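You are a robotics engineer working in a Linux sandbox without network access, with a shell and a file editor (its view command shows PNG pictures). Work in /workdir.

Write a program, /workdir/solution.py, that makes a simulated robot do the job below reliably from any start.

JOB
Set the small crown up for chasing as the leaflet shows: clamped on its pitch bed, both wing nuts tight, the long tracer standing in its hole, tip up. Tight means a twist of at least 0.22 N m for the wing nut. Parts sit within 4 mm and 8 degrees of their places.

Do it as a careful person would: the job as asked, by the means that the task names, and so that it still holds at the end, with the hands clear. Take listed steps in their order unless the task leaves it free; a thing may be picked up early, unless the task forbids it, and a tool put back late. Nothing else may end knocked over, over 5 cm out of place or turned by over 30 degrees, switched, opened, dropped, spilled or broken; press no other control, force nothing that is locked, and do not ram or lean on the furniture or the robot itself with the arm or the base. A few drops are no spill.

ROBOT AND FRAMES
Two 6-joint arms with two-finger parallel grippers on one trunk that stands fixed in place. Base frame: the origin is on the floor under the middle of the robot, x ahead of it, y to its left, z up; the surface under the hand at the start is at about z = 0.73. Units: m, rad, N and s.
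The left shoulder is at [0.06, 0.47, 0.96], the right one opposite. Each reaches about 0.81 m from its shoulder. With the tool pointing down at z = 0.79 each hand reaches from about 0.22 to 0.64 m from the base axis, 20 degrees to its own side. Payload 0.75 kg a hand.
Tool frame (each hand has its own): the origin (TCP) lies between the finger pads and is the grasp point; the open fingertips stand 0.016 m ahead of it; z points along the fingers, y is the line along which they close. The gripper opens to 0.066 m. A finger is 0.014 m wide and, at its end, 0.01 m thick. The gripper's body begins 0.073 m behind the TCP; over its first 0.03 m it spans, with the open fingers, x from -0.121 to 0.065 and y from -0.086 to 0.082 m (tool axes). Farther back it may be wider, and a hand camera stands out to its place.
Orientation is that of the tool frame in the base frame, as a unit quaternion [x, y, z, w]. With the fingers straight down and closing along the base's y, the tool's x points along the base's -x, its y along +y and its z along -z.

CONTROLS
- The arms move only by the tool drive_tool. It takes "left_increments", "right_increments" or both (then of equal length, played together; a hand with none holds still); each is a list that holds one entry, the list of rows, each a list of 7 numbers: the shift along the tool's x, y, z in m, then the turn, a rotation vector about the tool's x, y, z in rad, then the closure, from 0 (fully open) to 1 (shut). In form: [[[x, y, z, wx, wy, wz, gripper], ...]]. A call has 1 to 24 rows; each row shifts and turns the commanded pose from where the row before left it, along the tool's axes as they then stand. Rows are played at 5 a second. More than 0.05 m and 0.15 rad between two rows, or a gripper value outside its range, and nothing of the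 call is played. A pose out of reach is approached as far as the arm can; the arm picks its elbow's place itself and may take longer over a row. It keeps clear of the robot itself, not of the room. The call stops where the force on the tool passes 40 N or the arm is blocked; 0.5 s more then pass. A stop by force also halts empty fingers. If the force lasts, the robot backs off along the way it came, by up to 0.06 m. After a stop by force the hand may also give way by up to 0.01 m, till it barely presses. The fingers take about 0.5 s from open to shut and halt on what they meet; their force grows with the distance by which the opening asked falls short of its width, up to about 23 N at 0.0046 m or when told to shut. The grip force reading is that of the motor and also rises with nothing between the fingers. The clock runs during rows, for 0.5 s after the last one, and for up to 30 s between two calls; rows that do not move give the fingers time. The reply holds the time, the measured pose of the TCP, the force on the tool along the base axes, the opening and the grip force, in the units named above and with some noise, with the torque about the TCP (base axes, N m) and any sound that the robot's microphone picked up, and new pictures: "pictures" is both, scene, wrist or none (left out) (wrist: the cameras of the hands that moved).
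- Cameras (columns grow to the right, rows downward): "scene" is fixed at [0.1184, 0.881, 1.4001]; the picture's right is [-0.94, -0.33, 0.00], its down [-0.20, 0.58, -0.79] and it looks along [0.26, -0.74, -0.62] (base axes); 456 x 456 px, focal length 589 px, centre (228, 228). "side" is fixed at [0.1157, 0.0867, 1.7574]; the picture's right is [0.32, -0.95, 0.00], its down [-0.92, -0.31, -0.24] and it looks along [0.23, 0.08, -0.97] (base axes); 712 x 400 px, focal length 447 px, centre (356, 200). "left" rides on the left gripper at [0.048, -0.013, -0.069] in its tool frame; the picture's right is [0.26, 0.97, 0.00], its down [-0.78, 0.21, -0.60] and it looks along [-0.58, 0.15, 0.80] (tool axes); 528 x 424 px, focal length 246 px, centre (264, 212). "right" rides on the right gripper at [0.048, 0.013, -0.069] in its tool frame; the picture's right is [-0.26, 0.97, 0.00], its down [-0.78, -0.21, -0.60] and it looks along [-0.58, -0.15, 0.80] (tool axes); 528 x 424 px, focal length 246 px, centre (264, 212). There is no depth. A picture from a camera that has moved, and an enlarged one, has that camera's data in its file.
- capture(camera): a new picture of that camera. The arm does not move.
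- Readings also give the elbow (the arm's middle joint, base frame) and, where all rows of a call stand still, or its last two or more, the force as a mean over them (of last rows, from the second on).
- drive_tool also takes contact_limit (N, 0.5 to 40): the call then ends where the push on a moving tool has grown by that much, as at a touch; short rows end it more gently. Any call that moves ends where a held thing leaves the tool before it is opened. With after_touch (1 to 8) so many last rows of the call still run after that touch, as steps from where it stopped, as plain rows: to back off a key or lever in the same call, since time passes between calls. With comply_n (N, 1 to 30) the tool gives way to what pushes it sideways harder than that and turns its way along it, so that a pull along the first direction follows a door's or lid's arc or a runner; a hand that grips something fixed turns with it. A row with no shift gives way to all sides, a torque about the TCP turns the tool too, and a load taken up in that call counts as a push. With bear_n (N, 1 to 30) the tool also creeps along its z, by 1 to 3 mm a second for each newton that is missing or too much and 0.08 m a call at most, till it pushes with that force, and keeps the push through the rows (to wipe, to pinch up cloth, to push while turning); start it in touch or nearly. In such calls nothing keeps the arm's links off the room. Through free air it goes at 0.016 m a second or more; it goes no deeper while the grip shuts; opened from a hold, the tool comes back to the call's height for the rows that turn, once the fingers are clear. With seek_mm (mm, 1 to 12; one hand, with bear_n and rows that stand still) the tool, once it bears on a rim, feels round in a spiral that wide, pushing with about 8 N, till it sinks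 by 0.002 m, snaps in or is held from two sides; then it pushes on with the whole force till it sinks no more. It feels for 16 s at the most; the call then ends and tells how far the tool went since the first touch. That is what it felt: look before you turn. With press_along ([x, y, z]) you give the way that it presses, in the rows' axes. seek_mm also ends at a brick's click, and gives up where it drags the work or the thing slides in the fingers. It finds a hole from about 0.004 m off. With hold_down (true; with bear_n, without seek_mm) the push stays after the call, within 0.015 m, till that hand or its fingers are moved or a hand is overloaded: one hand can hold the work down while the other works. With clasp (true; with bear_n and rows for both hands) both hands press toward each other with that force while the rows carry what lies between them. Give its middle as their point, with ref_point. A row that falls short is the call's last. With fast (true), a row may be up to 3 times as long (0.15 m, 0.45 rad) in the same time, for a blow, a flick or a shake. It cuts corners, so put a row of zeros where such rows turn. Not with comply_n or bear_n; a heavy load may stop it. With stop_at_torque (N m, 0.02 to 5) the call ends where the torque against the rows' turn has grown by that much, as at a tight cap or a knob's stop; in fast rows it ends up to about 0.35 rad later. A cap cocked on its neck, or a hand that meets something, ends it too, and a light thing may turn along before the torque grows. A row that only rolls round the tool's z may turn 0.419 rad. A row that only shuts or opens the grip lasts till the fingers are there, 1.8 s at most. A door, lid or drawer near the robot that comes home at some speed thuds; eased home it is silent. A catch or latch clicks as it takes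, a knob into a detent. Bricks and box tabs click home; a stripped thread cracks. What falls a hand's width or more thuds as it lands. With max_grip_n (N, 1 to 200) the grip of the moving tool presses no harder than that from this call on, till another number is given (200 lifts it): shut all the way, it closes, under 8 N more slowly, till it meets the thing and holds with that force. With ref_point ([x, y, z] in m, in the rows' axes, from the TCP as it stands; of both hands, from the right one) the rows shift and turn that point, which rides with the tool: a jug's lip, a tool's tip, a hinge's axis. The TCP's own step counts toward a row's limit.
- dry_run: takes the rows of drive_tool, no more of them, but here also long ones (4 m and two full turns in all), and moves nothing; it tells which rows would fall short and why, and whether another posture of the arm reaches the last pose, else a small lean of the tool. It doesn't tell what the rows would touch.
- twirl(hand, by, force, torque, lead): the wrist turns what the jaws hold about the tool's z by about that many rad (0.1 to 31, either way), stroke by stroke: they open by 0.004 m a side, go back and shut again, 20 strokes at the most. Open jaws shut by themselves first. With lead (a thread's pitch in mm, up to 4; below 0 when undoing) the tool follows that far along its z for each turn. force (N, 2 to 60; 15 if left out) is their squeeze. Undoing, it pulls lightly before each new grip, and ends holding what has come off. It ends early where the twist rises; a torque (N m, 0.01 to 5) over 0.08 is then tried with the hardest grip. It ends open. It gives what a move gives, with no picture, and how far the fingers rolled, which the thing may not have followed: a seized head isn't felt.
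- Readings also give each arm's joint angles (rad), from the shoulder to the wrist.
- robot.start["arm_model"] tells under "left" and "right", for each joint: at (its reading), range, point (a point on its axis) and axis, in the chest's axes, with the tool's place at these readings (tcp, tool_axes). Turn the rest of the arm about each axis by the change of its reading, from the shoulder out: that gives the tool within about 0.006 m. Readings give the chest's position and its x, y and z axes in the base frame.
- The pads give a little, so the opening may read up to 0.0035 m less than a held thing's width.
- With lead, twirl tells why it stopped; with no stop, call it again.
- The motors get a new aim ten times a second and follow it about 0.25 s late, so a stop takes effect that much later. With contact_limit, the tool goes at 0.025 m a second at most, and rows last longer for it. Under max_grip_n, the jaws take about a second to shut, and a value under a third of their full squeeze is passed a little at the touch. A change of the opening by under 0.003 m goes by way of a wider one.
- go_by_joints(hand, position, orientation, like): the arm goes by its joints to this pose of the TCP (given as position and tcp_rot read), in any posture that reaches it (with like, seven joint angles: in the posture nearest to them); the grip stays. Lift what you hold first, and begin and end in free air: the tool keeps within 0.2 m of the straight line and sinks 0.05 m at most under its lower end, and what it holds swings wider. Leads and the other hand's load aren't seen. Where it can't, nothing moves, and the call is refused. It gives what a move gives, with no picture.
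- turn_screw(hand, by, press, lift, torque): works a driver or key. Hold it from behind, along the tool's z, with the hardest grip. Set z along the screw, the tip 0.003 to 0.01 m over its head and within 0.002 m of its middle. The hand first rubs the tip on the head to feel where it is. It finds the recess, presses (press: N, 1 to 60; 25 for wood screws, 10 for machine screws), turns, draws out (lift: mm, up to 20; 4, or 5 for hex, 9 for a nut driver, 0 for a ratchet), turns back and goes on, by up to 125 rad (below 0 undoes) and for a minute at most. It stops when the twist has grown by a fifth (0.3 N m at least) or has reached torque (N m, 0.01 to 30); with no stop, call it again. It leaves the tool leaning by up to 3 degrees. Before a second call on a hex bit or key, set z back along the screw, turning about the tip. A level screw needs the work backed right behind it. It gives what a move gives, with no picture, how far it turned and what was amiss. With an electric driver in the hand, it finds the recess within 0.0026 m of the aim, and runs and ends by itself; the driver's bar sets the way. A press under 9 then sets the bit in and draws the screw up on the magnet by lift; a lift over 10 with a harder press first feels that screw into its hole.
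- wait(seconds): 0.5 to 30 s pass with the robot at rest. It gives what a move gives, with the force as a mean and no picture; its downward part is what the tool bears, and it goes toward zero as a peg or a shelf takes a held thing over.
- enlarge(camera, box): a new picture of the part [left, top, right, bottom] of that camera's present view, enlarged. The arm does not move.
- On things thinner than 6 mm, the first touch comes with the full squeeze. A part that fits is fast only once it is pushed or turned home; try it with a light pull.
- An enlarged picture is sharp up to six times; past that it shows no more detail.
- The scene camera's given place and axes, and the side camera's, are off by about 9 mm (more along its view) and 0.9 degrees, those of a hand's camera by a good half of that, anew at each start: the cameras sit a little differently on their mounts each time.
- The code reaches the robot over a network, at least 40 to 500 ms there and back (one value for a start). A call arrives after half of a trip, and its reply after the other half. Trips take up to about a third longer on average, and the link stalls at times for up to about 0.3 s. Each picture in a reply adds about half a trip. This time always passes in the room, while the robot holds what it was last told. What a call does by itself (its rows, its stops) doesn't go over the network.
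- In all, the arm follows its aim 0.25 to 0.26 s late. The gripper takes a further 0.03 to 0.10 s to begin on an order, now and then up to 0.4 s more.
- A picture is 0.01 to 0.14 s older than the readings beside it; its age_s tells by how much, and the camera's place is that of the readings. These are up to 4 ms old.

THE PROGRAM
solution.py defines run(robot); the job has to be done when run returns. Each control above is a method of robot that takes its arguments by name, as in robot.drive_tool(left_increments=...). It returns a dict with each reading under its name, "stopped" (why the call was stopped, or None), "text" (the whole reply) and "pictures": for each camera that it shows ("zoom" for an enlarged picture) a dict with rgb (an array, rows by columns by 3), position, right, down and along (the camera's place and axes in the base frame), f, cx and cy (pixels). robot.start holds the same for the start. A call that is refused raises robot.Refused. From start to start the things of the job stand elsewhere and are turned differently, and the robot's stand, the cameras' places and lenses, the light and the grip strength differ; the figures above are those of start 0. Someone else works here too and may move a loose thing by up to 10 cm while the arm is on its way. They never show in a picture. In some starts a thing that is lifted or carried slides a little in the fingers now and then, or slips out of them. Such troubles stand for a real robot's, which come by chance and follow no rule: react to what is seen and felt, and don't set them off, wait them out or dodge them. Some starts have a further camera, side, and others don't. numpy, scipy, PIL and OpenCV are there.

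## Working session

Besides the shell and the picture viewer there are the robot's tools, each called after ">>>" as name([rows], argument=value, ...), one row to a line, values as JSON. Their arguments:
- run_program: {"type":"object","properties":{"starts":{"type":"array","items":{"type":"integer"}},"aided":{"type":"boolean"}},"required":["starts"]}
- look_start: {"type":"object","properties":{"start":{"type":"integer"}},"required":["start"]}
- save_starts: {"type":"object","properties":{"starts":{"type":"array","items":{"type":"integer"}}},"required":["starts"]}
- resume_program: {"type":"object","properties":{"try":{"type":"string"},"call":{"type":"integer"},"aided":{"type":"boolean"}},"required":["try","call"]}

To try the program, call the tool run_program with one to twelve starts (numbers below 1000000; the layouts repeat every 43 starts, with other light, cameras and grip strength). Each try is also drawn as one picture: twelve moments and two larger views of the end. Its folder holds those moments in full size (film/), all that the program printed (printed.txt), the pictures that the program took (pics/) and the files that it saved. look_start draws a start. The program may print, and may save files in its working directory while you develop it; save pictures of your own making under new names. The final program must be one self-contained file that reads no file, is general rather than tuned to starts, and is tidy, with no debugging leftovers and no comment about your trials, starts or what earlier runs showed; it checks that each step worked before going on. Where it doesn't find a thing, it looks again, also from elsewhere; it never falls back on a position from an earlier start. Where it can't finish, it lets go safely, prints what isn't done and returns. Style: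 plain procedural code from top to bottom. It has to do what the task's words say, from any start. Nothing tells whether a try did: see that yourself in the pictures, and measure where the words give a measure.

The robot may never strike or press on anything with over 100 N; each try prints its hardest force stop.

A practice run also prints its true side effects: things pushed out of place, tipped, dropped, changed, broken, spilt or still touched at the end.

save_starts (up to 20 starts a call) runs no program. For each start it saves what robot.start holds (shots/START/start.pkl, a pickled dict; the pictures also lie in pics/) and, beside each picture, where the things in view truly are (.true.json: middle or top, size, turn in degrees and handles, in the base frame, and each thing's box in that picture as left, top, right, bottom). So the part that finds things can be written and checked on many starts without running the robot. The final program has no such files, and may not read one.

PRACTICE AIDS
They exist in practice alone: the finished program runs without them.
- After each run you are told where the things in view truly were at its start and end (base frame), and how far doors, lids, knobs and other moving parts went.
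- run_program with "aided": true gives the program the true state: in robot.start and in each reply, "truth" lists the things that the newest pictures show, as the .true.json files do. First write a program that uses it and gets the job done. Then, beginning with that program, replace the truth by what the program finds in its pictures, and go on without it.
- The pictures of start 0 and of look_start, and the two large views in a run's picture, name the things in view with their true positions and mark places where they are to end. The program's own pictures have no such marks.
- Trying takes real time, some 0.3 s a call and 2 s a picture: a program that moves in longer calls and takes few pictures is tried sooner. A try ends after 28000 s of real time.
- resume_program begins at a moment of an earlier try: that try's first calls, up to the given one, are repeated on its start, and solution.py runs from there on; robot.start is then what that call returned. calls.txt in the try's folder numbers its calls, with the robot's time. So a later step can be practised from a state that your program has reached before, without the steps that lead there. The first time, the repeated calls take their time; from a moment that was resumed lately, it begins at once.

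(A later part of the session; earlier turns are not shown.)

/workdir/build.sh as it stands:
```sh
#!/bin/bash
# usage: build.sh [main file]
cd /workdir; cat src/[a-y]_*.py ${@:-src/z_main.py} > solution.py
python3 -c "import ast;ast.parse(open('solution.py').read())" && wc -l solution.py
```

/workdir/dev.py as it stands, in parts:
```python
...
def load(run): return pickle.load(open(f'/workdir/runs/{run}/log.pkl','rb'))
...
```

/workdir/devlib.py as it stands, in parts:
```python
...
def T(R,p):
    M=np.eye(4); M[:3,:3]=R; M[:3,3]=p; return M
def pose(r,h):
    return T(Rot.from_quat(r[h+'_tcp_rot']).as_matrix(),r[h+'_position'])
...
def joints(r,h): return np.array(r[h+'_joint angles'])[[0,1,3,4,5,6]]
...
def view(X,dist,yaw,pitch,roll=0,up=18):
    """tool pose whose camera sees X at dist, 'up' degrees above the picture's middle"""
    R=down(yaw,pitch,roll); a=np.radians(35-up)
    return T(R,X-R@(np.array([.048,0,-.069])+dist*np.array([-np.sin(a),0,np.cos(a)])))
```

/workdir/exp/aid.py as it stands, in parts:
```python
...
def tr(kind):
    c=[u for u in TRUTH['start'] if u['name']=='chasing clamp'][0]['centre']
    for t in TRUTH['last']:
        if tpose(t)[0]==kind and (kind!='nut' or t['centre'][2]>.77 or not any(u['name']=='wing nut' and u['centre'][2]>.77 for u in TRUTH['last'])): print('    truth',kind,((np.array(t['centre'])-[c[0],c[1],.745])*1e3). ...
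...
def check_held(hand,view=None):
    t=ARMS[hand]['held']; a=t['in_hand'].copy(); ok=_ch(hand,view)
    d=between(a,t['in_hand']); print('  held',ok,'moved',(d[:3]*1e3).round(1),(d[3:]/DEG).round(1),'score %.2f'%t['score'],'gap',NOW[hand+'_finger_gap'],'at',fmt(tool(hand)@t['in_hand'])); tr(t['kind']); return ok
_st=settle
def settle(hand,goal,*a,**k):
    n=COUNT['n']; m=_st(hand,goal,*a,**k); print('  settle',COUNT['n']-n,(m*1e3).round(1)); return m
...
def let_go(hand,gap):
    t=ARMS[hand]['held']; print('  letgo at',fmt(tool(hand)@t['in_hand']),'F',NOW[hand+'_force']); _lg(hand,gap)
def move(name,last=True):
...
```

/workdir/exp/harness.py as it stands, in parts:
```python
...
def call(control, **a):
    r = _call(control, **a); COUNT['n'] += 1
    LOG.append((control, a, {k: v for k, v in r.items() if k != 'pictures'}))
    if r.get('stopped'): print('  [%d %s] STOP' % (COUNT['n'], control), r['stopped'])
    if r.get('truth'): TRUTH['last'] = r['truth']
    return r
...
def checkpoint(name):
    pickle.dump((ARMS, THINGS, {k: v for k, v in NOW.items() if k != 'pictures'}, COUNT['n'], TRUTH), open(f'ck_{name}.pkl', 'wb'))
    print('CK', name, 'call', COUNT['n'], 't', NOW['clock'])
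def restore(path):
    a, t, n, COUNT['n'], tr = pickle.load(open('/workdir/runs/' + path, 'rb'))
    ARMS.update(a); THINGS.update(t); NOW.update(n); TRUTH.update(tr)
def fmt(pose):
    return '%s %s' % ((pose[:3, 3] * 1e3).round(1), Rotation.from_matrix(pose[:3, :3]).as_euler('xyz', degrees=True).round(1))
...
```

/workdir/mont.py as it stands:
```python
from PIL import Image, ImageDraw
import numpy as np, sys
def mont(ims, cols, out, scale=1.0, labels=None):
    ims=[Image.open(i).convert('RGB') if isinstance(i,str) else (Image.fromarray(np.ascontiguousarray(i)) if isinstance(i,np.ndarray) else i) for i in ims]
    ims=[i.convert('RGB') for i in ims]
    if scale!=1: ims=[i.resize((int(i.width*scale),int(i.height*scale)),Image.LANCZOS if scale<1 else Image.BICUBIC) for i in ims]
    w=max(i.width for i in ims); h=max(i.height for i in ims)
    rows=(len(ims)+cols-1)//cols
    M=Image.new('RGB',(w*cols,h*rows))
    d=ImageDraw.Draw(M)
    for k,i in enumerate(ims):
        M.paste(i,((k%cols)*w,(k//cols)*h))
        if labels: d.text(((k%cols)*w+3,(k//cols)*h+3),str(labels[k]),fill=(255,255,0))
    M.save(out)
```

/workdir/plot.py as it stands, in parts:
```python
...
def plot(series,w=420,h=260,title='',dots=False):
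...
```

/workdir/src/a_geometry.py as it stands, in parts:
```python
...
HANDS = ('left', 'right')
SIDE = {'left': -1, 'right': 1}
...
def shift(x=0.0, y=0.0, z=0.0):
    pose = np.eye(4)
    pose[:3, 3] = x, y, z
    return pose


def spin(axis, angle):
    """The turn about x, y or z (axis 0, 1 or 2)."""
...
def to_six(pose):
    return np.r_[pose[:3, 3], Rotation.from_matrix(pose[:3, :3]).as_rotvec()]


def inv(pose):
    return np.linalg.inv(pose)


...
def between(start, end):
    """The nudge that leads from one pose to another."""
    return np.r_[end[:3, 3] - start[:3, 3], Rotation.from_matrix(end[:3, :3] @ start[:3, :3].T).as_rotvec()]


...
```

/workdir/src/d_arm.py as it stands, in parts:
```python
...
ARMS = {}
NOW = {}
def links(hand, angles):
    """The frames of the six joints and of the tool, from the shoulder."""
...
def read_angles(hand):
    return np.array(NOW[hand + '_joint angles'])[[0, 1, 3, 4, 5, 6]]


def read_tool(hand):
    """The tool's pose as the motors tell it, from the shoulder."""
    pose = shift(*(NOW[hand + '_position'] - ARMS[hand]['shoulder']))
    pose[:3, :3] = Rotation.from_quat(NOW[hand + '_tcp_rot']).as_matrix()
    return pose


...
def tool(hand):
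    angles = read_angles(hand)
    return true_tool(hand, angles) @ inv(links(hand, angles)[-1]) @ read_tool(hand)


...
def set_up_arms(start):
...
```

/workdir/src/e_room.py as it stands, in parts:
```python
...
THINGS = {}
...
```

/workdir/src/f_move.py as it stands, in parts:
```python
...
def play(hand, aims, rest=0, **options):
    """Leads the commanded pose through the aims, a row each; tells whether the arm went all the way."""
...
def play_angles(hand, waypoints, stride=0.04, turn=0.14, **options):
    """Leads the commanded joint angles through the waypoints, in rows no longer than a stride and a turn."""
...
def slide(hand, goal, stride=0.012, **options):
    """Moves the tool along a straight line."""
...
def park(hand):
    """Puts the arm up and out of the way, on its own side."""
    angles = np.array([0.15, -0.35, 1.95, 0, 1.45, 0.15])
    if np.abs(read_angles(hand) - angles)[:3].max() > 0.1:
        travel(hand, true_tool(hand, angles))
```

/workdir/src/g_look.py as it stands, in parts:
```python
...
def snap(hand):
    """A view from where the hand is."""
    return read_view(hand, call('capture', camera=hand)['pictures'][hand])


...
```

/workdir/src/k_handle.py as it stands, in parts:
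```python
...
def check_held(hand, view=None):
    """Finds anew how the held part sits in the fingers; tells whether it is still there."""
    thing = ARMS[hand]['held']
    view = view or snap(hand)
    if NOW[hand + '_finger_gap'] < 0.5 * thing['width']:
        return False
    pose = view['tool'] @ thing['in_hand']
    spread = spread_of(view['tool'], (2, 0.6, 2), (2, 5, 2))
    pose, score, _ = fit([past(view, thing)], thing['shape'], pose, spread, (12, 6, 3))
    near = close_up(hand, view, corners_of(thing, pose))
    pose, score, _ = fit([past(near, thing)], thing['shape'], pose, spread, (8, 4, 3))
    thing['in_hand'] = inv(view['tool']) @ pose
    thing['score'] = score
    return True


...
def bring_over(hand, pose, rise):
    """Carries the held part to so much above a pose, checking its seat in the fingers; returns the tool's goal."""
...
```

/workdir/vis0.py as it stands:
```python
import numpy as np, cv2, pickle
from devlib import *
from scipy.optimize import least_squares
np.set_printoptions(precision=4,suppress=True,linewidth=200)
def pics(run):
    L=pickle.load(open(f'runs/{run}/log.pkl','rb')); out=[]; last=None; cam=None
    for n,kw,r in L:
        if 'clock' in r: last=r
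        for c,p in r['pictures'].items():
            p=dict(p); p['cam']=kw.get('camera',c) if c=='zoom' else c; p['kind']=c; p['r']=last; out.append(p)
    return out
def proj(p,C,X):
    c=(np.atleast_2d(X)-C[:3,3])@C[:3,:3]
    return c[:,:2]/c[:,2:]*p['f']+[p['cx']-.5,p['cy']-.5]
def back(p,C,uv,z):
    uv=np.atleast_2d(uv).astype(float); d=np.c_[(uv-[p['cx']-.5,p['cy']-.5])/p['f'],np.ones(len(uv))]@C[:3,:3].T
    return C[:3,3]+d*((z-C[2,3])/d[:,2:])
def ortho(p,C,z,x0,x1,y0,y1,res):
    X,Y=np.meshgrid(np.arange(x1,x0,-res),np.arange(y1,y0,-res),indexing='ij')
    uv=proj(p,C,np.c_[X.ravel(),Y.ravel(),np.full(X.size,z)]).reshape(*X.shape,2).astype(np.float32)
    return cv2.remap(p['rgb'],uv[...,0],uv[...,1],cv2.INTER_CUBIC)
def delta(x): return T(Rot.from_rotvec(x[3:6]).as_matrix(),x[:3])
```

>>> resume_program(try="014_start42", call=77, aided=true)

```text
start 42: the program ran to its end; ended at 156 s after 35 calls; force stops 0; side effects: cc nut0 is still touched; picture: runs/016_start42/film.png
truly, at the start (base frame, m): pitch bed middle [0.489, 0.282, 0.76], turned -31.0 degrees; small pitch-filled crown middle [0.377, 0.197, 0.78], turned 0.0 degrees; clamp bar middle [0.437, -0.238, 0.761], turned -90.0 degrees; long tracer middle [0.55, -0.333, 0.764], turned -90.0 degrees; wing nut middle [0.504, -0.415, 0.756], turned -112.0 degrees; wing nut middle [0.613, -0.181, 0.756], turned 146.0 degrees; chasing clamp middle [0.417, -0.048, 0.807], turned -90.0 degrees; grey work board middle [0.452, -0.048, 0.747], turned -90.0 degrees
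truly, at the end (base frame, m): pitch bed middle [0.489, 0.282, 0.76], turned -31.0 degrees; small pitch-filled crown middle [0.377, 0.197, 0.78], turned 0.0 degrees; clamp bar middle [0.437, -0.238, 0.761], turned -90.0 degrees; long tracer middle [0.55, -0.333, 0.764], turned -90.0 degrees; wing nut middle [0.348, 0.002, 0.9], turned -150.0 degrees; wing nut middle [0.613, -0.181, 0.756], turned 146.0 degrees; chasing clamp middle [0.417, -0.048, 0.807], turned -90.0 degrees; grey work board middle [0.452, -0.048, 0.747], turned -90.0 degrees; blue name plate middle [0.417, 0.455, 0.766], turned -90.0 degrees; red name plate middle [0.465, 0.455, 0.766], turned -90.0 degrees; yellow name plate middle [0.513, 0.455, 0.766], turned -90.0 degrees; plate block middle [0.465, 0.455, 0.74], turned -90.0 degrees; blue checked cloth middle [0.504, 0.631, 0.747]; leaflet middle [0.77, -0.046, 0.863], turned -93.0 degrees; divider middle [0.665, 0.428, 0.768], turned -90.0 degrees; divider middle [0.665, 0.472, 0.768], turned -90.0 degrees
 [ 0.   0.2  0.5  1.9  0.5 -0. ] [-0.3 -0.7 -0.4  1.5 -0.3 -0.4]
wait [-0.1  0.3  1.   1.9  0.5 -0. ] [-0.1 -0.7 -2.   1.5  1.4 -0.2]
wait [-0.1  0.5  1.5  2.5 -1.4  0. ] [ 0.6 -1.6 -2.2  0.1  0.9  0.6]
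zero [-0.1  0.7  2.   2.5 -1.4  0. ] [ 0.8 -0.8 -5.2  0.1  3.2  0.8]
zero [-0.1  0.8  2.3  4.4 -0.9 -0. ] [ 0.4 -1.9 -4.2  1.6  2.   0.3]
zero [ 0.1  0.8  2.6  4.9 -2.8  0. ] [ 0.5 -3.  -3.3  0.2  0.6  0.5]
zero [ 0.1  0.9  3.   4.9 -2.8  0. ] [ 0.6 -2.7 -5.2  0.2  2.2  0.6]
zero10 [-0.1  1.2  3.8  7.4 -4.2  0. ] [ 1.2 -5.2 -3.4  0.3  0.1  1.2]
zero10 [ 0.1  1.5  4.7  9.3 -3.7  1.9] [ 0.7 -5.  -6.7  1.8  1.9 -1.4]
zero10 [ 0.1  1.7  5.5  9.8 -5.6  0. ] [ 1.3 -5.9 -7.8  0.4  2.4  1.3]
0.1 [ 0.1  1.8  5.7  9.8 -5.6  0. ] [ 1.4 -5.5 -9.2  0.5  3.4  1.4]
0.1 [ 0.1  1.9  6.  11.7 -5.1 -0. ] [ 1.  -6.6 -8.2  1.9  2.1  0.9]
0.1 [ 0.1  1.9  6.1 12.3 -7.   0. ] [ 1.5 -8.1 -5.7  0.6 -0.3  1.4]
0.1 [ 0.1  1.9  6.4 12.3 -7.   0. ] [ 1.5 -8.2 -6.5  0.6  0.6  1.4]
0.1 [ 0.1  2.   6.6 12.3 -7.   0. ] [ 1.6 -7.8 -7.9  0.6  1.6  1.5]
0.1 [-0.1  2.   6.9 12.3 -7.   0. ] [ 1.9 -8.5 -7.7  0.6  2.1  1.8]
0.1 [-0.1  2.1  7.1 12.8 -9.   0.1] [ 2.5 -9.6 -6.3 -0.8  0.4  2.5]
0.1 [-0.1  2.1  7.3 12.8 -9.   0.1] [ 2.5 -9.7 -6.9 -0.8  1.   2.5]
1.0 [ 0.   2.4  7.4 14.7 -8.5  0. ] [ 2.1 -9.5 -7.5  0.7  0.1  2. ]
1.0 [  0.5   2.8   7.4  15.3 -10.3   2. ] [  2.2  -7.9 -10.5  -0.7   0.    0.2]
1.0 [  0.6   3.7   7.2  19.6 -11.3   0. ] [ 2.3 -8.  -9.8  0.9 -4.8  2.3]
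1.0 [  0.8   3.7   6.5  22.1 -12.7   0.1] [  2.  -10.2  -3.4   1.  -11.8   1.9]
1.0 [  0.8   3.8   6.2  22.1 -12.7   0.1] [  2.1  -9.6  -3.4   1.  -12.4   2. ]
1.0 [  1.1   3.9   5.6  22.1 -12.7   0.1] [  1.7  -8.2  -4.1   0.9 -13.2   1.7]
1.0 [  0.6   3.7   5.   22.6 -14.6   0.1] [  2.8 -11.8   4.5  -0.4 -19.6   2.9]
1.0 [  0.7   3.7   4.6  22.6 -14.6   0.1] [  2.6 -11.4   5.1  -0.4 -20.6   2.7]
1.0 [  0.7   3.9   3.4  22.6 -14.6   0.1] [  2.8 -10.1   6.8  -0.4 -23.6   2.9]
1.0 [  0.5   3.6   2.4  24.5 -14.1   2. ] [  2.3 -13.   15.5   1.  -30.7   0.4]
1.0 [  0.6   3.7   1.6  24.5 -14.1   2. ] [  2.3 -12.   16.3   1.  -32.5   0.4]
1.0 [  0.5   3.6   0.5  24.5 -14.1   2. ] [  2.3 -12.3  20.5   1.  -36.4   0.4]
1.0 [  0.5   3.5  -0.3  24.5 -14.1   2. ] [  2.2 -12.4  23.3   1.  -39.2   0.4]
1.0 [  0.5   3.5  -0.8  24.5 -14.1   2. ] [  2.2 -12.2  24.6   1.  -40.7   0.4]
wait [  0.5   3.5  -1.1  24.5 -14.1   2. ] [  2.2 -12.1  25.4   1.  -41.6   0.4]
wait [  0.4   3.4  -1.2  24.5 -14.1   2. ] [  2.3 -12.7  26.9   1.  -42.5   0.4]
```

```bash
cd /workdir
cat > exp/e7.py <<'E'
def main(robot):
    set_up_arms(robot.start); rng=np.random.default_rng(1); D=[]
    for h,qs in (('left',([.3,.6,1.0,0,1.5,0],[.5,.0,1.8,.5,1.2,1.2])),('right',([.3,.75,.75,-.3,1.2,-2.],[.4,.3,1.4,0,1.45,2]))):
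        for q in qs:
            q=np.array(q); play_angles(h,[q],rest=1); D.append((h,q,None,0,read_angles(h),NOW[h+'_position'],NOW['clock']))
            c=q.copy(); half=np.array([4,14,7,4,3,5])*1e-3
            for k in range(30):
                if k%10==9:
                    call('wait',seconds=6); D.append((h,c,'w',0,read_angles(h),NOW[h+'_position'],NOW['clock'])); continue
                c=q+rng.uniform(-1,1,6)*half*3; n=int(rng.choice([0,0,1,4]))
                play(h,[links(h,c)[-1]],rest=n); D.append((h,c,'m',n,read_angles(h),NOW[h+'_position'],NOW['clock']))
        park(h)
    pickle.dump((D,{h:ARMS[h]['shoulder'] for h in HANDS}),open('D.pkl','wb'))
E
./build.sh exp/harness.py exp/e7.py
```

```text
1121 solution.py
```

>>> run_program(starts=[3,42])

```text
start 3: the program ran to its end; ended at 260 s after 127 calls; force stops 0; side effects: none; picture: runs/017_start3/film.png
truly, at the start (base frame, m): pitch bed middle [0.498, 0.236, 0.76], turned 175.0 degrees; small pitch-filled crown middle [0.377, 0.297, 0.78], turned 0.0 degrees; clamp bar middle [0.437, -0.138, 0.761], turned -90.0 degrees; long tracer middle [0.55, -0.233, 0.764], turned -90.0 degrees; wing nut middle [0.356, -0.27, 0.756], turned 34.0 degrees; wing nut middle [0.621, -0.103, 0.756], turned -128.0 degrees; chasing clamp middle [0.417, 0.052, 0.807], turned -90.0 degrees; grey work board middle [0.452, 0.052, 0.747], turned -90.0 degrees
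truly, at the end (base frame, m): pitch bed middle [0.498, 0.236, 0.76], turned 175.0 degrees; small pitch-filled crown middle [0.377, 0.297, 0.78], turned 0.0 degrees; clamp bar middle [0.437, -0.138, 0.761], turned -90.0 degrees; long tracer middle [0.55, -0.233, 0.764], turned -90.0 degrees; wing nut middle [0.356, -0.27, 0.756], turned 34.0 degrees; wing nut middle [0.621, -0.103, 0.756], turned -128.0 degrees; blue name plate middle [0.417, 0.555, 0.766], turned -90.0 degrees; red name plate middle [0.465, 0.555, 0.766], turned -90.0 degrees; yellow name plate middle [0.513, 0.555, 0.766], turned -90.0 degrees; plate block middle [0.465, 0.555, 0.74], turned -90.0 degrees

start 42: the program ran to its end; ended at 221 s after 127 calls; force stops 0; side effects: none; picture: runs/017_start42/film.png
truly, at the start (base frame, m): pitch bed middle [0.489, 0.282, 0.76], turned -31.0 degrees; small pitch-filled crown middle [0.377, 0.197, 0.78], turned 0.0 degrees; clamp bar middle [0.437, -0.238, 0.761], turned -90.0 degrees; long tracer middle [0.55, -0.333, 0.764], turned -90.0 degrees; wing nut middle [0.504, -0.415, 0.756], turned -112.0 degrees; wing nut middle [0.613, -0.181, 0.756], turned 146.0 degrees; chasing clamp middle [0.417, -0.048, 0.807], turned -90.0 degrees; grey work board middle [0.452, -0.048, 0.747], turned -90.0 degrees
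truly, at the end (base frame, m): pitch bed middle [0.489, 0.282, 0.76], turned -31.0 degrees; small pitch-filled crown middle [0.377, 0.197, 0.78], turned 0.0 degrees; clamp bar middle [0.437, -0.238, 0.761], turned -90.0 degrees; long tracer middle [0.55, -0.333, 0.764], turned -90.0 degrees; wing nut middle [0.504, -0.415, 0.756], turned -112.0 degrees; wing nut middle [0.613, -0.181, 0.756], turned 146.0 degrees; blue name plate middle [0.417, 0.455, 0.766], turned -90.0 degrees; red name plate middle [0.465, 0.455, 0.766], turned -90.0 degrees; yellow name plate middle [0.513, 0.455, 0.766], turned -90.0 degrees; plate block middle [0.465, 0.455, 0.74], turned -90.0 degrees; blue checked cloth middle [0.504, 0.631, 0.747]; divider middle [0.665, 0.428, 0.768], turned -90.0 degrees; divider middle [0.665, 0.472, 0.768], turned -90.0 degrees
```

```bash
cd /workdir; cat > an27.py <<'E'
from dev import *
ims=[]
for run in ('017_start3','017_start42'):
    D,S=pickle.load(open(f'runs/{run}/D.pkl','rb'))
    e=np.array([links(h,q)[-1][:3,3]+S[h]-p for h,c,k,n,q,p,t in D]); print('fk resid',(e.mean(0)*1e3).round(2),(e.std(0)*1e3).round(2), 'dt',np.median(np.diff([d[6] for d in D])))
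    for j in range(6):
        ser=[]
        for b in range(4):
            B=D[b*31:(b+1)*31]
            x=[(d[1][j]-p[4][j])*1e3 for p,d in zip(B,B[1:]) if d[2]=='m']; y=[(d[1][j]-d[4][j])*1e3 for p,d in zip(B,B[1:]) if d[2]=='m']
            ser.append((np.array(x),np.array(y)))
        ims.append(plot(ser,w=400,h=260,title=f'{run} joint {j}: lead after vs lead before',dots=True))
mont(ims,3,'pics/m.png')
E
OMP_NUM_THREADS=1 python3 an27.py
```

```text
fk resid [ 0.54  0.08 -0.35] [0.26 0.41 0.39] dt 1.3000000000000043
fk resid [ 0.24 -0.16 -0.25] [0.21 0.38 0.35] dt 1.0
```

View /workdir/pics/m.png

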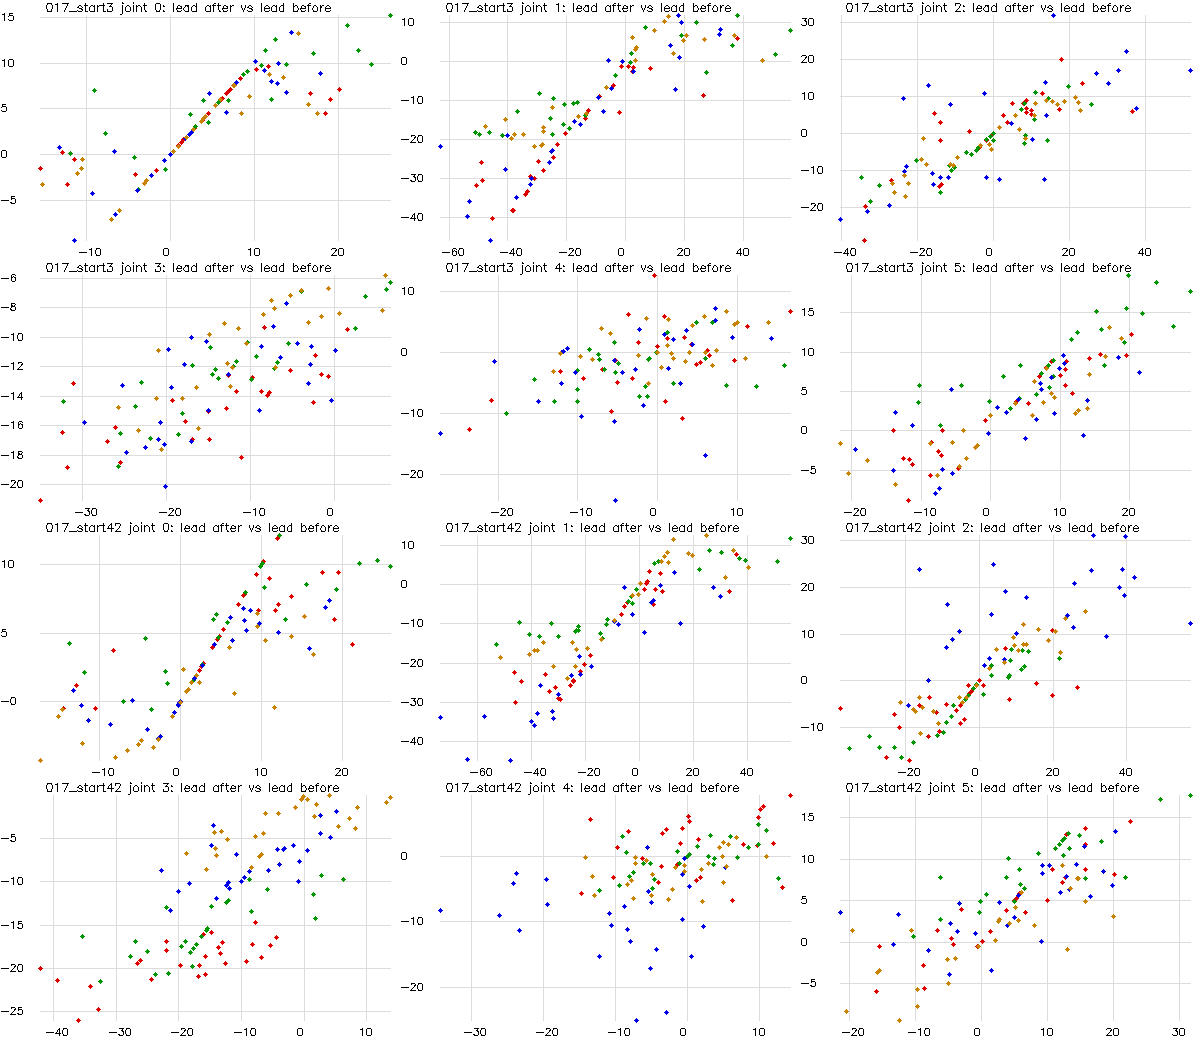

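```bash
cd /workdir && cat > an28.py <<'E'
from dev import *
ims=[]
for run in ('010_start3',):
    D=pickle.load(open(f'runs/{run}/D.pkl','rb')); n=len(D)//2
    for B in (D[:n],D[n:]):
        for j in range(6):
            ims.append(plot([(np.arange(n),np.array([(d[0][j]-d[1][j])*1e3 for d in B]))],w=400,h=200,title=f'{run} joint {j} lead'))
mont(ims,3,'pics/m.png')
E
OMP_NUM_THREADS=1 python3 an28.py
```

```text
(no output)
```

View /workdir/pics/m.png

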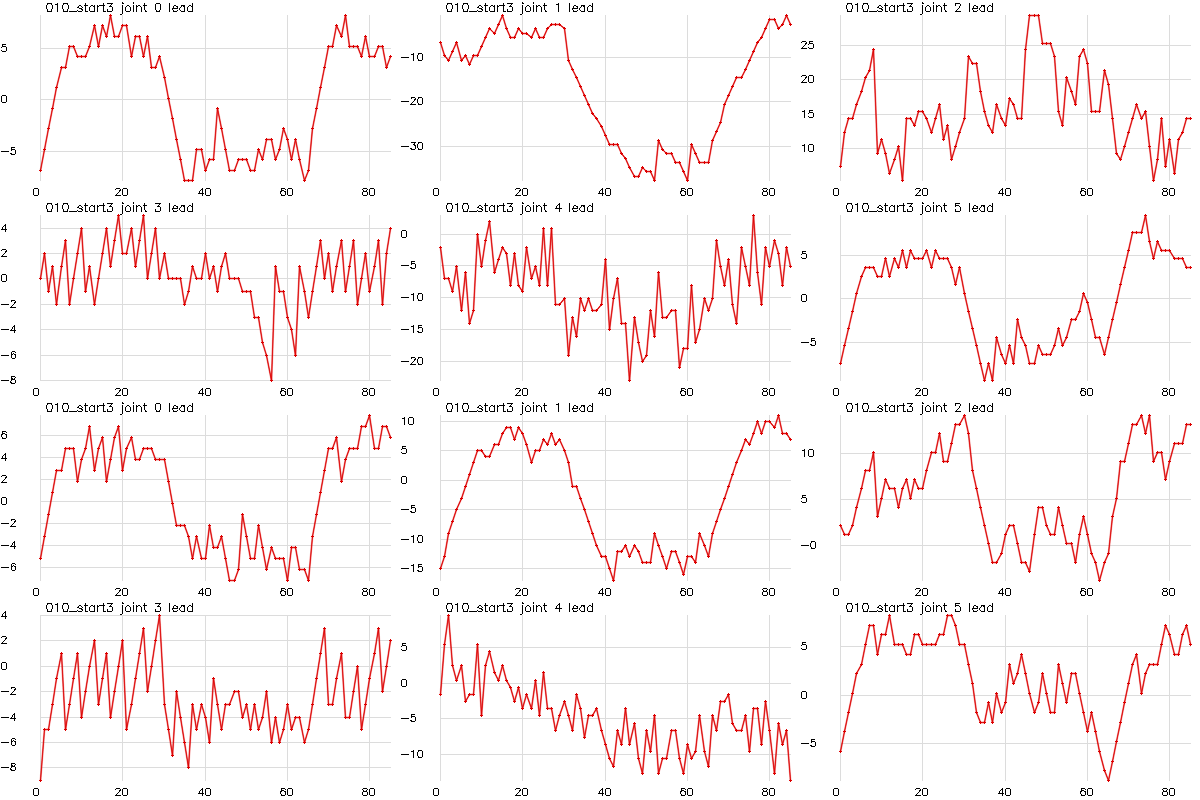

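```bash
cd /workdir && cat > exp/e7.py <<'E'
def main(robot):
    set_up_arms(robot.start); rng=np.random.default_rng(1); D=[]
    for h,qs in (('left',([.3,.6,1.0,0,1.5,0],[.5,.0,1.8,.5,1.2,1.2])),('right',([.3,.75,.75,-.3,1.2,-2.],[.4,.3,1.4,0,1.45,2]))):
        for q in qs:
            q=np.array(q); play_angles(h,[q],rest=1); D.append((h,q,None,0,read_angles(h),NOW[h+'_position'],NOW['clock']))
            c=q.copy(); half=np.array([4,14,7,4,3,5])*1e-3
            for k in range(30):
                if k%10==9:
                    call('wait',seconds=6); D.append((h,c,'w',0,read_angles(h),NOW[h+'_position'],NOW['clock'])); continue
                c=q+rng.uniform(-1,1,6)*half*3; n=int(rng.choice([0,0,1,4])); P=links(h,c)[-1]
                play(h,[P,P@spin(2,.04),P@spin(2,-.04),P],rest=n); D.append((h,c,'m',n,read_angles(h),NOW[h+'_position'],NOW['clock']))
        park(h)
    pickle.dump((D,{h:ARMS[h]['shoulder'] for h in HANDS}),open('D.pkl','wb'))
E
./build.sh exp/harness.py exp/e7.py; sed -i "s/for run in ('017_start3','017_start42')/for run in sys.argv[1:]/" an27.py
```

```text
1121 solution.py
```

>>> run_program(starts=[42], aided=true)

```text
start 42: the program ran to its end; ended at 286 s after 127 calls; force stops 0; side effects: none; picture: runs/018_start42/film.png
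truly, at the start (base frame, m): pitch bed middle [0.489, 0.282, 0.76], turned -31.0 degrees; small pitch-filled crown middle [0.377, 0.197, 0.78], turned 0.0 degrees; clamp bar middle [0.437, -0.238, 0.761], turned -90.0 degrees; long tracer middle [0.55, -0.333, 0.764], turned -90.0 degrees; wing nut middle [0.504, -0.415, 0.756], turned -112.0 degrees; wing nut middle [0.613, -0.181, 0.756], turned 146.0 degrees; chasing clamp middle [0.417, -0.048, 0.807], turned -90.0 degrees; grey work board middle [0.452, -0.048, 0.747], turned -90.0 degrees
truly, at the end (base frame, m): pitch bed middle [0.489, 0.282, 0.76], turned -31.0 degrees; small pitch-filled crown middle [0.377, 0.197, 0.78], turned 0.0 degrees; clamp bar middle [0.437, -0.238, 0.761], turned -90.0 degrees; long tracer middle [0.55, -0.333, 0.764], turned -90.0 degrees; wing nut middle [0.504, -0.415, 0.756], turned -112.0 degrees; wing nut middle [0.613, -0.181, 0.756], turned 146.0 degrees; blue name plate middle [0.417, 0.455, 0.766], turned -90.0 degrees; red name plate middle [0.465, 0.455, 0.766], turned -90.0 degrees; plate block middle [0.465, 0.455, 0.74], turned -90.0 degrees; yellow name plate middle [0.513, 0.455, 0.766], turned -90.0 degrees; blue checked cloth middle [0.504, 0.631, 0.747]; divider middle [0.665, 0.428, 0.768], turned -90.0 degrees; divider middle [0.665, 0.472, 0.768], turned -90.0 degrees
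```

```bash
cd /workdir && OMP_NUM_THREADS=1 python3 an27.py 018_start42
```

```text
fk resid [ 0.29 -0.14 -0.21] [0.23 0.37 0.4 ] dt 1.6000000000000014
```

View /workdir/pics/m.png

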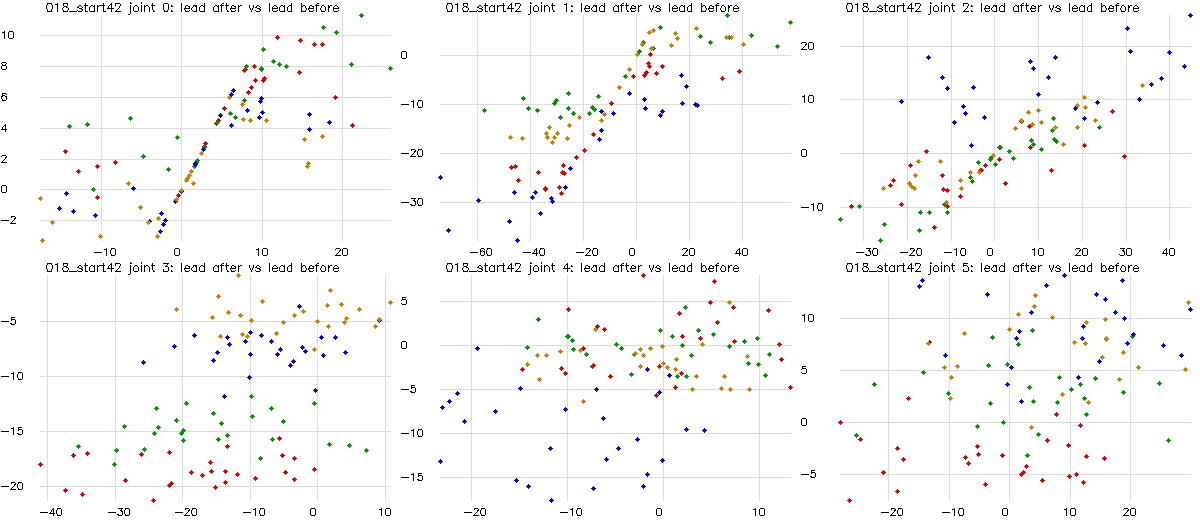

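```bash
cd /workdir
python3 - <<'E'
s=open('/workdir/src/d_arm.py').read()
s=s.replace('''    pose = shift(*(NOW[hand + '_position'] - ARMS[hand]['shoulder']))
    pose[:3, :3] = Rotation.from_quat(NOW[hand + '_tcp_rot']).as_matrix()
    return pose
''','''    pose = links(hand, read_angles(hand))[-1]
    pose[:3, 3] = NOW[hand + '_position'] - ARMS[hand]['shoulder']
    return pose
''')
open('/workdir/src/d_arm.py','w').write(s)
E
cat > an29.py <<'E'
from dev import *
for run in ('012_start3','012_start42'):
    L,V=load(run)
    for h in HANDS:
        E=[]
        for c,a,r in L:
            if 'clock' in r:
                NOW.update(r); P=links(h,read_angles(h))[-1]; Q=shift(*(r[h+'_position']-np.array(r['chest position'])-[.06,-.47*SIDE[h],0])); Q[:3,:3]=Rotation.from_quat(r[h+'_tcp_rot']).as_matrix()
                E.append(between(P,Q))
        print(run,h,(np.mean(E,0)*1e3).round(2),(np.std(E,0)*1e3).round(2))
        M=np.array([to_six(v['shot'][1]) for v in V if v['hand']==h]); print('  mount',(M.std(0)*1e3).round(2))
print(L[-1][2].keys()); 
import json; print(open('runs/012_start42/pics/147_right.json').read()[:600])
E
OMP_NUM_THREADS=1 python3 an29.py
cat > exp/e8.py <<'E'
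def txt(r): print('   TXT',[l for l in r['text'].split('\n') if not l.startswith(('left_','right_','chest','clock'))],[k for k in r if not k.startswith(('left_','right_','chest','clock'))])
def main(robot):
    restore('012_start42/ck_crown.pkl')
    p=move('bar',last=False); h=p['hand']; t=THINGS['bar']
    goal=bring_over(h,p['pose'],.024)
    settle(h,shift(.003,0,.024)@goal,.0008,10,t['in_hand'][:3,3])
    def sh(tag): print(tag,'t',NOW['clock'],fmt(tool(h)@t['in_hand']),NOW[h+'_force'],'aim-read',(between(read_tool(h),ARMS[h]['aim'])*1e3).round(1))
    sh('before'); checkpoint('barover')
    r=call('drive_tool',**{h+'_increments':[[[0,0,0,0,0,0,1.]]*5]},bear_n=5,seek_mm=5,press_along=(tool(h)[:3,:3].T@[0,0,-1]).tolist()); txt(r); sh('seek')
    for k in range(3): call('wait',seconds=2); sh('wait')
    snap(h); tr('bar')
    ARMS[h]['aim']=read_tool(h); let_go(h,.03); sh('open')
    for k in range(2): play(h,[shift(z=.02)@ARMS[h]['aim']],rest=1); sh('up')
    for k in range(2): play(h,[shift(z=-.01)@ARMS[h]['aim']],rest=1); sh('down')
    P=shift(z=.03)@read_tool(h)
    r=call('go_by_joints',hand=h,position=(P[:3,3]+ARMS[h]['shoulder']).tolist(),orientation=Rotation.from_matrix(P[:3,:3]).as_quat().tolist(),like=list(NOW[h+'_joint angles'])); txt(r); ARMS[h]['aim']=P; sh('gbj')
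    for k in range(2): play(h,[shift(z=.02)@ARMS[h]['aim']],rest=1); sh('up')
    for k in range(3): play(h,[shift(z=-.01)@ARMS[h]['aim']],rest=1); sh('down')
    checkpoint('bar')
E
./build.sh exp/harness.py exp/aid.py exp/e8.py
```

```text
012_start3 left [-0.31  0.14  0.45  0.08 -0.15  0.98] [0.28 0.29 0.37 1.   1.14 1.08]
  mount [0.61 0.71 0.31 1.13 0.85 0.72]
012_start3 right [-0.4  -0.28  0.16  0.52 -0.82 -0.69] [0.25 0.22 0.34 0.77 1.21 1.08]
  mount [0.32 0.54 0.34 1.72 1.07 0.89]
012_start42 left [-0.19  0.23  0.19  0.22 -0.31  0.7 ] [0.26 0.3  0.39 0.96 1.29 1.07]
  mount [0.63 0.67 0.39 1.95 1.19 1.  ]
012_start42 right [-0.31 -0.05 -0.08  0.38 -0.07 -1.48] [0.25 0.21 0.44 1.01 1.22 0.9 ]
  mount [0.23 0.29 0.35 1.3  0.91 1.07]
dict_keys(['stopped', 'text', 'taken', 'truth'])
{"position": [0.4519, -0.0185, 0.9839], "right": [-0.2628, -0.9648, 0.0014], "down": [-0.8574, 0.2342, 0.4582], "along": [-0.4423, 0.1193, -0.8889], "f": 245.8, "cx": 264.0, "cy": 212.0, "age_s": 0.028}
1173 solution.py
```

>>> resume_program(try="012_start42", call=94, aided=true)

```text
start 42: the program ran to its end; ended at 219 s after 31 calls; force stops 0; side effects: none; picture: runs/019_start42/film.png
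truly, at the start (base frame, m): pitch bed middle [0.489, 0.282, 0.76], turned -31.0 degrees; small pitch-filled crown middle [0.377, 0.197, 0.78], turned 0.0 degrees; clamp bar middle [0.437, -0.238, 0.761], turned -90.0 degrees; long tracer middle [0.55, -0.333, 0.764], turned -90.0 degrees; wing nut middle [0.504, -0.415, 0.756], turned -112.0 degrees; wing nut middle [0.613, -0.181, 0.756], turned 146.0 degrees; chasing clamp middle [0.417, -0.048, 0.807], turned -90.0 degrees; grey work board middle [0.452, -0.048, 0.747], turned -90.0 degrees
truly, at the end (base frame, m): pitch bed middle [0.418, -0.024, 0.784], turned -90.0 degrees; small pitch-filled crown middle [0.417, -0.029, 0.815], turned 0.0 degrees; clamp bar middle [0.419, -0.044, 0.843], turned 90.0 degrees; long tracer middle [0.55, -0.333, 0.764], turned -90.0 degrees; wing nut middle [0.504, -0.415, 0.756], turned -112.0 degrees; wing nut middle [0.613, -0.181, 0.756], turned 146.0 degrees; chasing clamp middle [0.417, -0.048, 0.807], turned -90.0 degrees; grey work board middle [0.452, -0.048, 0.747], turned -90.0 degrees; blue name plate middle [0.417, 0.455, 0.766], turned -90.0 degrees; red name plate middle [0.465, 0.455, 0.766], turned -90.0 degrees; plate block middle [0.465, 0.455, 0.74], turned -90.0 degrees; yellow name plate middle [0.513, 0.455, 0.766], turned -90.0 degrees; leaflet middle [0.77, -0.046, 0.863], turned -93.0 degrees; blue checked cloth middle [0.504, 0.631, 0.747]; divider middle [0.665, 0.428, 0.768], turned -90.0 degrees
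d True moved [0.4 0.  0.1] [-0.2 -0.5 -0.1] score 0.84 gap 0.0228 at [  1.2  48.5 149.3] [-0.2  0.1  0.5]
    truth bar [  2.  49. 154.] yaw -89.0 tilt 0
  settle 1 [-0.2  0.  -1.3]
before t 181.6 [  3.2  46.  128.3] [-0.  -0.1 -0. ] [0.4, 1.8, 2.2] aim-read [-0.9 -2.2 -4.4 -3.2  9.1  1.8]
CK barover call 109 t 181.6
   TXT ["right joints allow a turn about the tool's z of: [5.236, -0.873]", 'the right tool went since the first touch: [-0.0001, -0.0065, -0.0009]'] ['stopped', 'text', "right joints allow a turn about the tool's z of", 'the right tool went since the first touch', 'truth', 'pictures']
seek t 199.0 [  3.5  40.1 122.2] [ 0.9 -0.7  1. ] [9.5, 15.2, 6.9] aim-read [ -1.    4.1   1.9 -19.7  18.9 -16. ]
wait t 201.7 [  3.5  39.8 122.2] [ 0.8 -0.6  1. ] [7.1, 13.9, 7.1] aim-read [ -1.    4.4   1.9 -18.9  18.3 -16. ]
wait t 204.4 [  3.4  39.6 122.2] [ 0.9 -0.7  1. ] [6.2, 12.5, 7.2] aim-read [ -0.9   4.6   1.9 -20.5  19.5 -16. ]
wait t 207.1 [  3.3  39.3 122.3] [ 0.8 -0.6  1. ] [6.2, 10.9, 7.2] aim-read [ -0.8   4.9   1.8 -18.9  18.3 -16. ]
    truth bar [  4.  40. 128.] yaw -89.0 tilt 0
  letgo at [  3.3  39.3 122.3] [ 0.8 -0.6  1. ] F [6.2, 10.9, 7.2]
open t 208.3 [  7.2  31.8 118.6] [ 0.2 -0.2  0.3] [1.8, 0.9, 2.7] aim-read [-3.9  7.2  3.5 12.  -7.3 12.2]
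up t 209.4 [  4.7  28.  127. ] [-1.   0.6 -0.3] [-6.8, -8.4, -3.1] aim-read [ -1.6  10.6  14.9  32.9 -22.   21.7]
up t 210.5 [  5.1  28.1 143.8] [-1.4  0.8 -0.4] [-4.0, -6.5, -3.6] aim-read [ -2.   10.3  18.   38.7 -24.9  24.3]
down t 211.6 [  7.8  31.1 142.7] [-0.6  0.1 -0. ] [5.9, 8.0, 1.8] aim-read [ -4.5   7.6   9.3  24.3 -13.5  18.1]
down t 212.7 [  7.7  30.6 134.1] [-0.5  0.   0.2] [6.0, 7.6, 2.6] aim-read [ -4.4   8.1   7.9  23.7 -11.   14.8]
   TXT [] ['stopped', 'text', 'truth', 'pictures']
gbj t 213.6 [  4.7  26.7 147.6] [-1.9  1.  -0.1] [-8.4, -12.1, -3.4] aim-read [  2.8   3.5  16.2  23.3 -18.    4. ]
up t 214.7 [  5.5  27.7 171.1] [-1.8  0.9 -0. ] [-10.8, -15.3, -3.3] aim-read [  2.1   2.4  12.8  21.2 -16.2   2.6]
up t 215.8 [  6.1  28.1 191.9] [-1.6  0.8 -0.1] [-11.6, -16.5, -4.4] aim-read [  1.5   2.   12.   18.9 -15.7   4.3]
down t 216.9 [  7.5  30.  184.8] [-1.4  0.6  0.2] [4.1, 6.3, 3.6] aim-read [  0.2   0.2   9.2  14.  -11.2  -1.3]
down t 217.9 [  6.5  29.5 171.4] [-1.5  0.7  0.2] [7.0, 9.0, 2.8] aim-read [  1.1   0.7  12.5  17.  -12.9  -1.2]
down t 219.0 [  6.9  29.8 162.3] [-1.6  0.7  0.4] [6.1, 7.8, 2.2] aim-read [  0.7   0.4  11.6  17.9 -13.4  -3.5]
CK bar call 125 t 219.0
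```

```bash
cd /workdir
python3 - <<'E'
s=open('/workdir/src/d_arm.py').read()
s=s.replace('''    pose = links(hand, read_angles(hand))[-1]
    pose[:3, 3] = NOW[hand + '_position'] - ARMS[hand]['shoulder']
    return pose
''','''    pose = shift(*(NOW[hand + '_position'] - ARMS[hand]['shoulder']))
    pose[:3, :3] = Rotation.from_quat(NOW[hand + '_tcp_rot']).as_matrix()
    return pose
''')
open('/workdir/src/d_arm.py','w').write(s)
s=open('/workdir/src/k_handle.py').read()
s=s.replace("thing['in_hand'] = inv(view['tool']) @ pose","thing['in_hand'] = inv(near['tool']) @ pose")
open('/workdir/src/k_handle.py','w').write(s)
E
cat > exp/e9.py <<'E'
def main(robot):
    restore('014_start42/ck_over.pkl')
    t=THINGS['nut1']; h='right'
    P=tool(h)@t['in_hand']; yaw=np.arctan2(P[1,0],P[0,0])
    G=lambda x,y,z,a=0:shift(-.068+x,.046+y,z)@spin(2,yaw-a)@inv(t['in_hand'])
    def sh(tag): print(tag,((tool(h)@t['in_hand'])[:3,3]*1e3-[-68,46,0]).round(1),NOW[h+'_force'],NOW[h+'_finger_gap'])
    for x,y in ((.005,0),(0,.004),(-.003,0),(0,-.002),(0,0)):
        slide(h,G(x,y,.132),.003,rest=1,learn=False); sh('up'); 
        if (x,y)!=(.005,0): check_held(h)
        _st(h,G(x,y,.128),.0008,6,t['in_hand'][:3,3]); sh('set')
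        slide(h,G(x,y,.121),.002,rest=2,learn=False); sh('down'); check_held(h)
E
./build.sh exp/harness.py exp/aid.py exp/e9.py
```

```text
1165 solution.py
```

>>> resume_program(try="014_start42", call=77, aided=true)

```text
start 42: the program ran to its end; ended at 160 s after 48 calls; force stops 0; side effects: cc nut0 is still touched; picture: runs/020_start42/film.png
truly, at the start (base frame, m): pitch bed middle [0.489, 0.282, 0.76], turned -31.0 degrees; small pitch-filled crown middle [0.377, 0.197, 0.78], turned 0.0 degrees; clamp bar middle [0.437, -0.238, 0.761], turned -90.0 degrees; long tracer middle [0.55, -0.333, 0.764], turned -90.0 degrees; wing nut middle [0.504, -0.415, 0.756], turned -112.0 degrees; wing nut middle [0.613, -0.181, 0.756], turned 146.0 degrees; chasing clamp middle [0.417, -0.048, 0.807], turned -90.0 degrees; grey work board middle [0.452, -0.048, 0.747], turned -90.0 degrees
truly, at the end (base frame, m): pitch bed middle [0.489, 0.282, 0.76], turned -31.0 degrees; small pitch-filled crown middle [0.376, 0.197, 0.78], turned 0.0 degrees; clamp bar middle [0.437, -0.238, 0.761], turned -90.0 degrees; long tracer middle [0.55, -0.333, 0.764], turned -90.0 degrees; wing nut middle [0.354, 0.002, 0.88], turned -149.0 degrees; wing nut middle [0.613, -0.181, 0.756], turned 146.0 degrees; chasing clamp middle [0.417, -0.048, 0.807], turned -90.0 degrees; grey work board middle [0.452, -0.048, 0.747], turned -90.0 degrees; blue name plate middle [0.417, 0.455, 0.766], turned -90.0 degrees; red name plate middle [0.465, 0.455, 0.766], turned -90.0 degrees; yellow name plate middle [0.513, 0.455, 0.766], turned -90.0 degrees; plate block middle [0.465, 0.455, 0.74], turned -90.0 degrees; blue checked cloth middle [0.504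, 0.631, 0.747]; leaflet middle [0.77, -0.046, 0.863], turned -93.0 degrees; divider middle [0.665, 0.428, 0.768], turned -90.0 degrees; divider middle [0.665, 0.472, 0.768], turned -90.0 degrees
up [  4.    0.1 133.2] [-8.3, -13.4, -2.1] 0.016
set [  5.   -0.1 128.3] [-10.1, -14.7, -2.1] 0.016
down [  6.4   1.6 124. ] [1.9, 3.1, 5.7] 0.016
  held True moved [-0.5  0.1 -0.3] [ 0.  -4.6  0.1] score 0.73 gap 0.016 at [-62.   47.2 124.2] [  -0.2   -4.3 -149.8]
    truth nut [-62.  48. 134.] yaw -150.0 tilt 4
up [  1.6   4.7 132.5] [9.9, 15.0, -1.1] 0.016
  held True moved [-0.5 -0.  -0.2] [ 0.4 -9.7  0.4] score 0.69 gap 0.016 at [-66.9  50.4 132.6] [  -0.5   -9.5 -150.1]
    truth nut [-66.  52. 142.] yaw -150.0 tilt 13
set [  0.5   3.9 128. ] [-6.1, -11.4, -0.3] 0.016
down [  2.2   5.6 124.7] [0.8, 3.6, 7.5] 0.016
  held True moved [-1.1 -0.   0.2] [-0.1 -5.4 -0.3] score 0.74 gap 0.016 at [-66.7  51.1 124.2] [   0.1   -4.9 -149.7]
    truth nut [-66.  52. 134.] yaw -150.0 tilt 5
up [ -1.8   0.3 132.5] [6.9, 11.1, -1.9] 0.016
  held True moved [-0.  -0.   0.1] [-0.  0.  0.] score 0.74 gap 0.016 at [-69.8  46.3 132.4] [  -0.2   -0.1 -150. ]
    truth nut [-70.  47. 143.] yaw -150.0 tilt 0
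set [ -2.3   0.2 128.2] [-5.4, -8.0, 0.8] 0.016
down [ -0.6   1.5 124.3] [1.5, 1.7, 3.5] 0.016
  held True moved [ 0.   0.  -0.2] [ 0.  -0.3 -0. ] score 0.72 gap 0.016 at [-68.6  47.5 124.4] [  -0.     0.2 -150. ]
    truth nut [-69.  48. 134.] yaw -150.0 tilt 0
up [ -1.1  -1.4 125. ] [7.9, 15.8, -5.9] 0.0152
  held True moved [ 0.8 -0.   2.3] [ 0.   1.  -0.2] score 0.73 gap 0.0152 at [-67.8  45.4 123.1] [  -0.2    0.5 -149.8]
    truth nut [-68.  46. 133.] yaw -150.0 tilt 0
set [  1.9  -0.9 130.9] [4.1, 5.1, 10.6] 0.0027
down [  1.5  -0.6 130.3] [-0.8, -3.1, 16.1] 0.003
  held False moved [0. 0. 0.] [0. 0. 0.] score 0.73 gap 0.003 at [-66.5  45.4 130.3] [  -0.6    0.8 -150.2]
    truth nut [-64.  48. 135.] yaw -149.0 tilt 3
up [  1.4  -0.3 129.9] [-5.6, -10.0, 9.3] 0.0029
  held False moved [0. 0. 0.] [0. 0. 0.] score 0.73 gap 0.0029 at [-66.6  45.7 129.9] [   0.1   -0.1 -149.9]
    truth nut [-64.  48. 135.] yaw -149.0 tilt 3
set [  1.8  -0.  129.8] [1.1, 2.0, 8.7] 0.0029
down [  2.3   1.  130. ] [1.0, -1.3, 15.2] 0.0029
  held False moved [0. 0. 0.] [0. 0. 0.] score 0.73 gap 0.0029 at [-65.7  47.  130. ] [  -0.2    0.7 -149.8]
    truth nut [-63.  49. 135.] yaw -149.0 tilt 4
```

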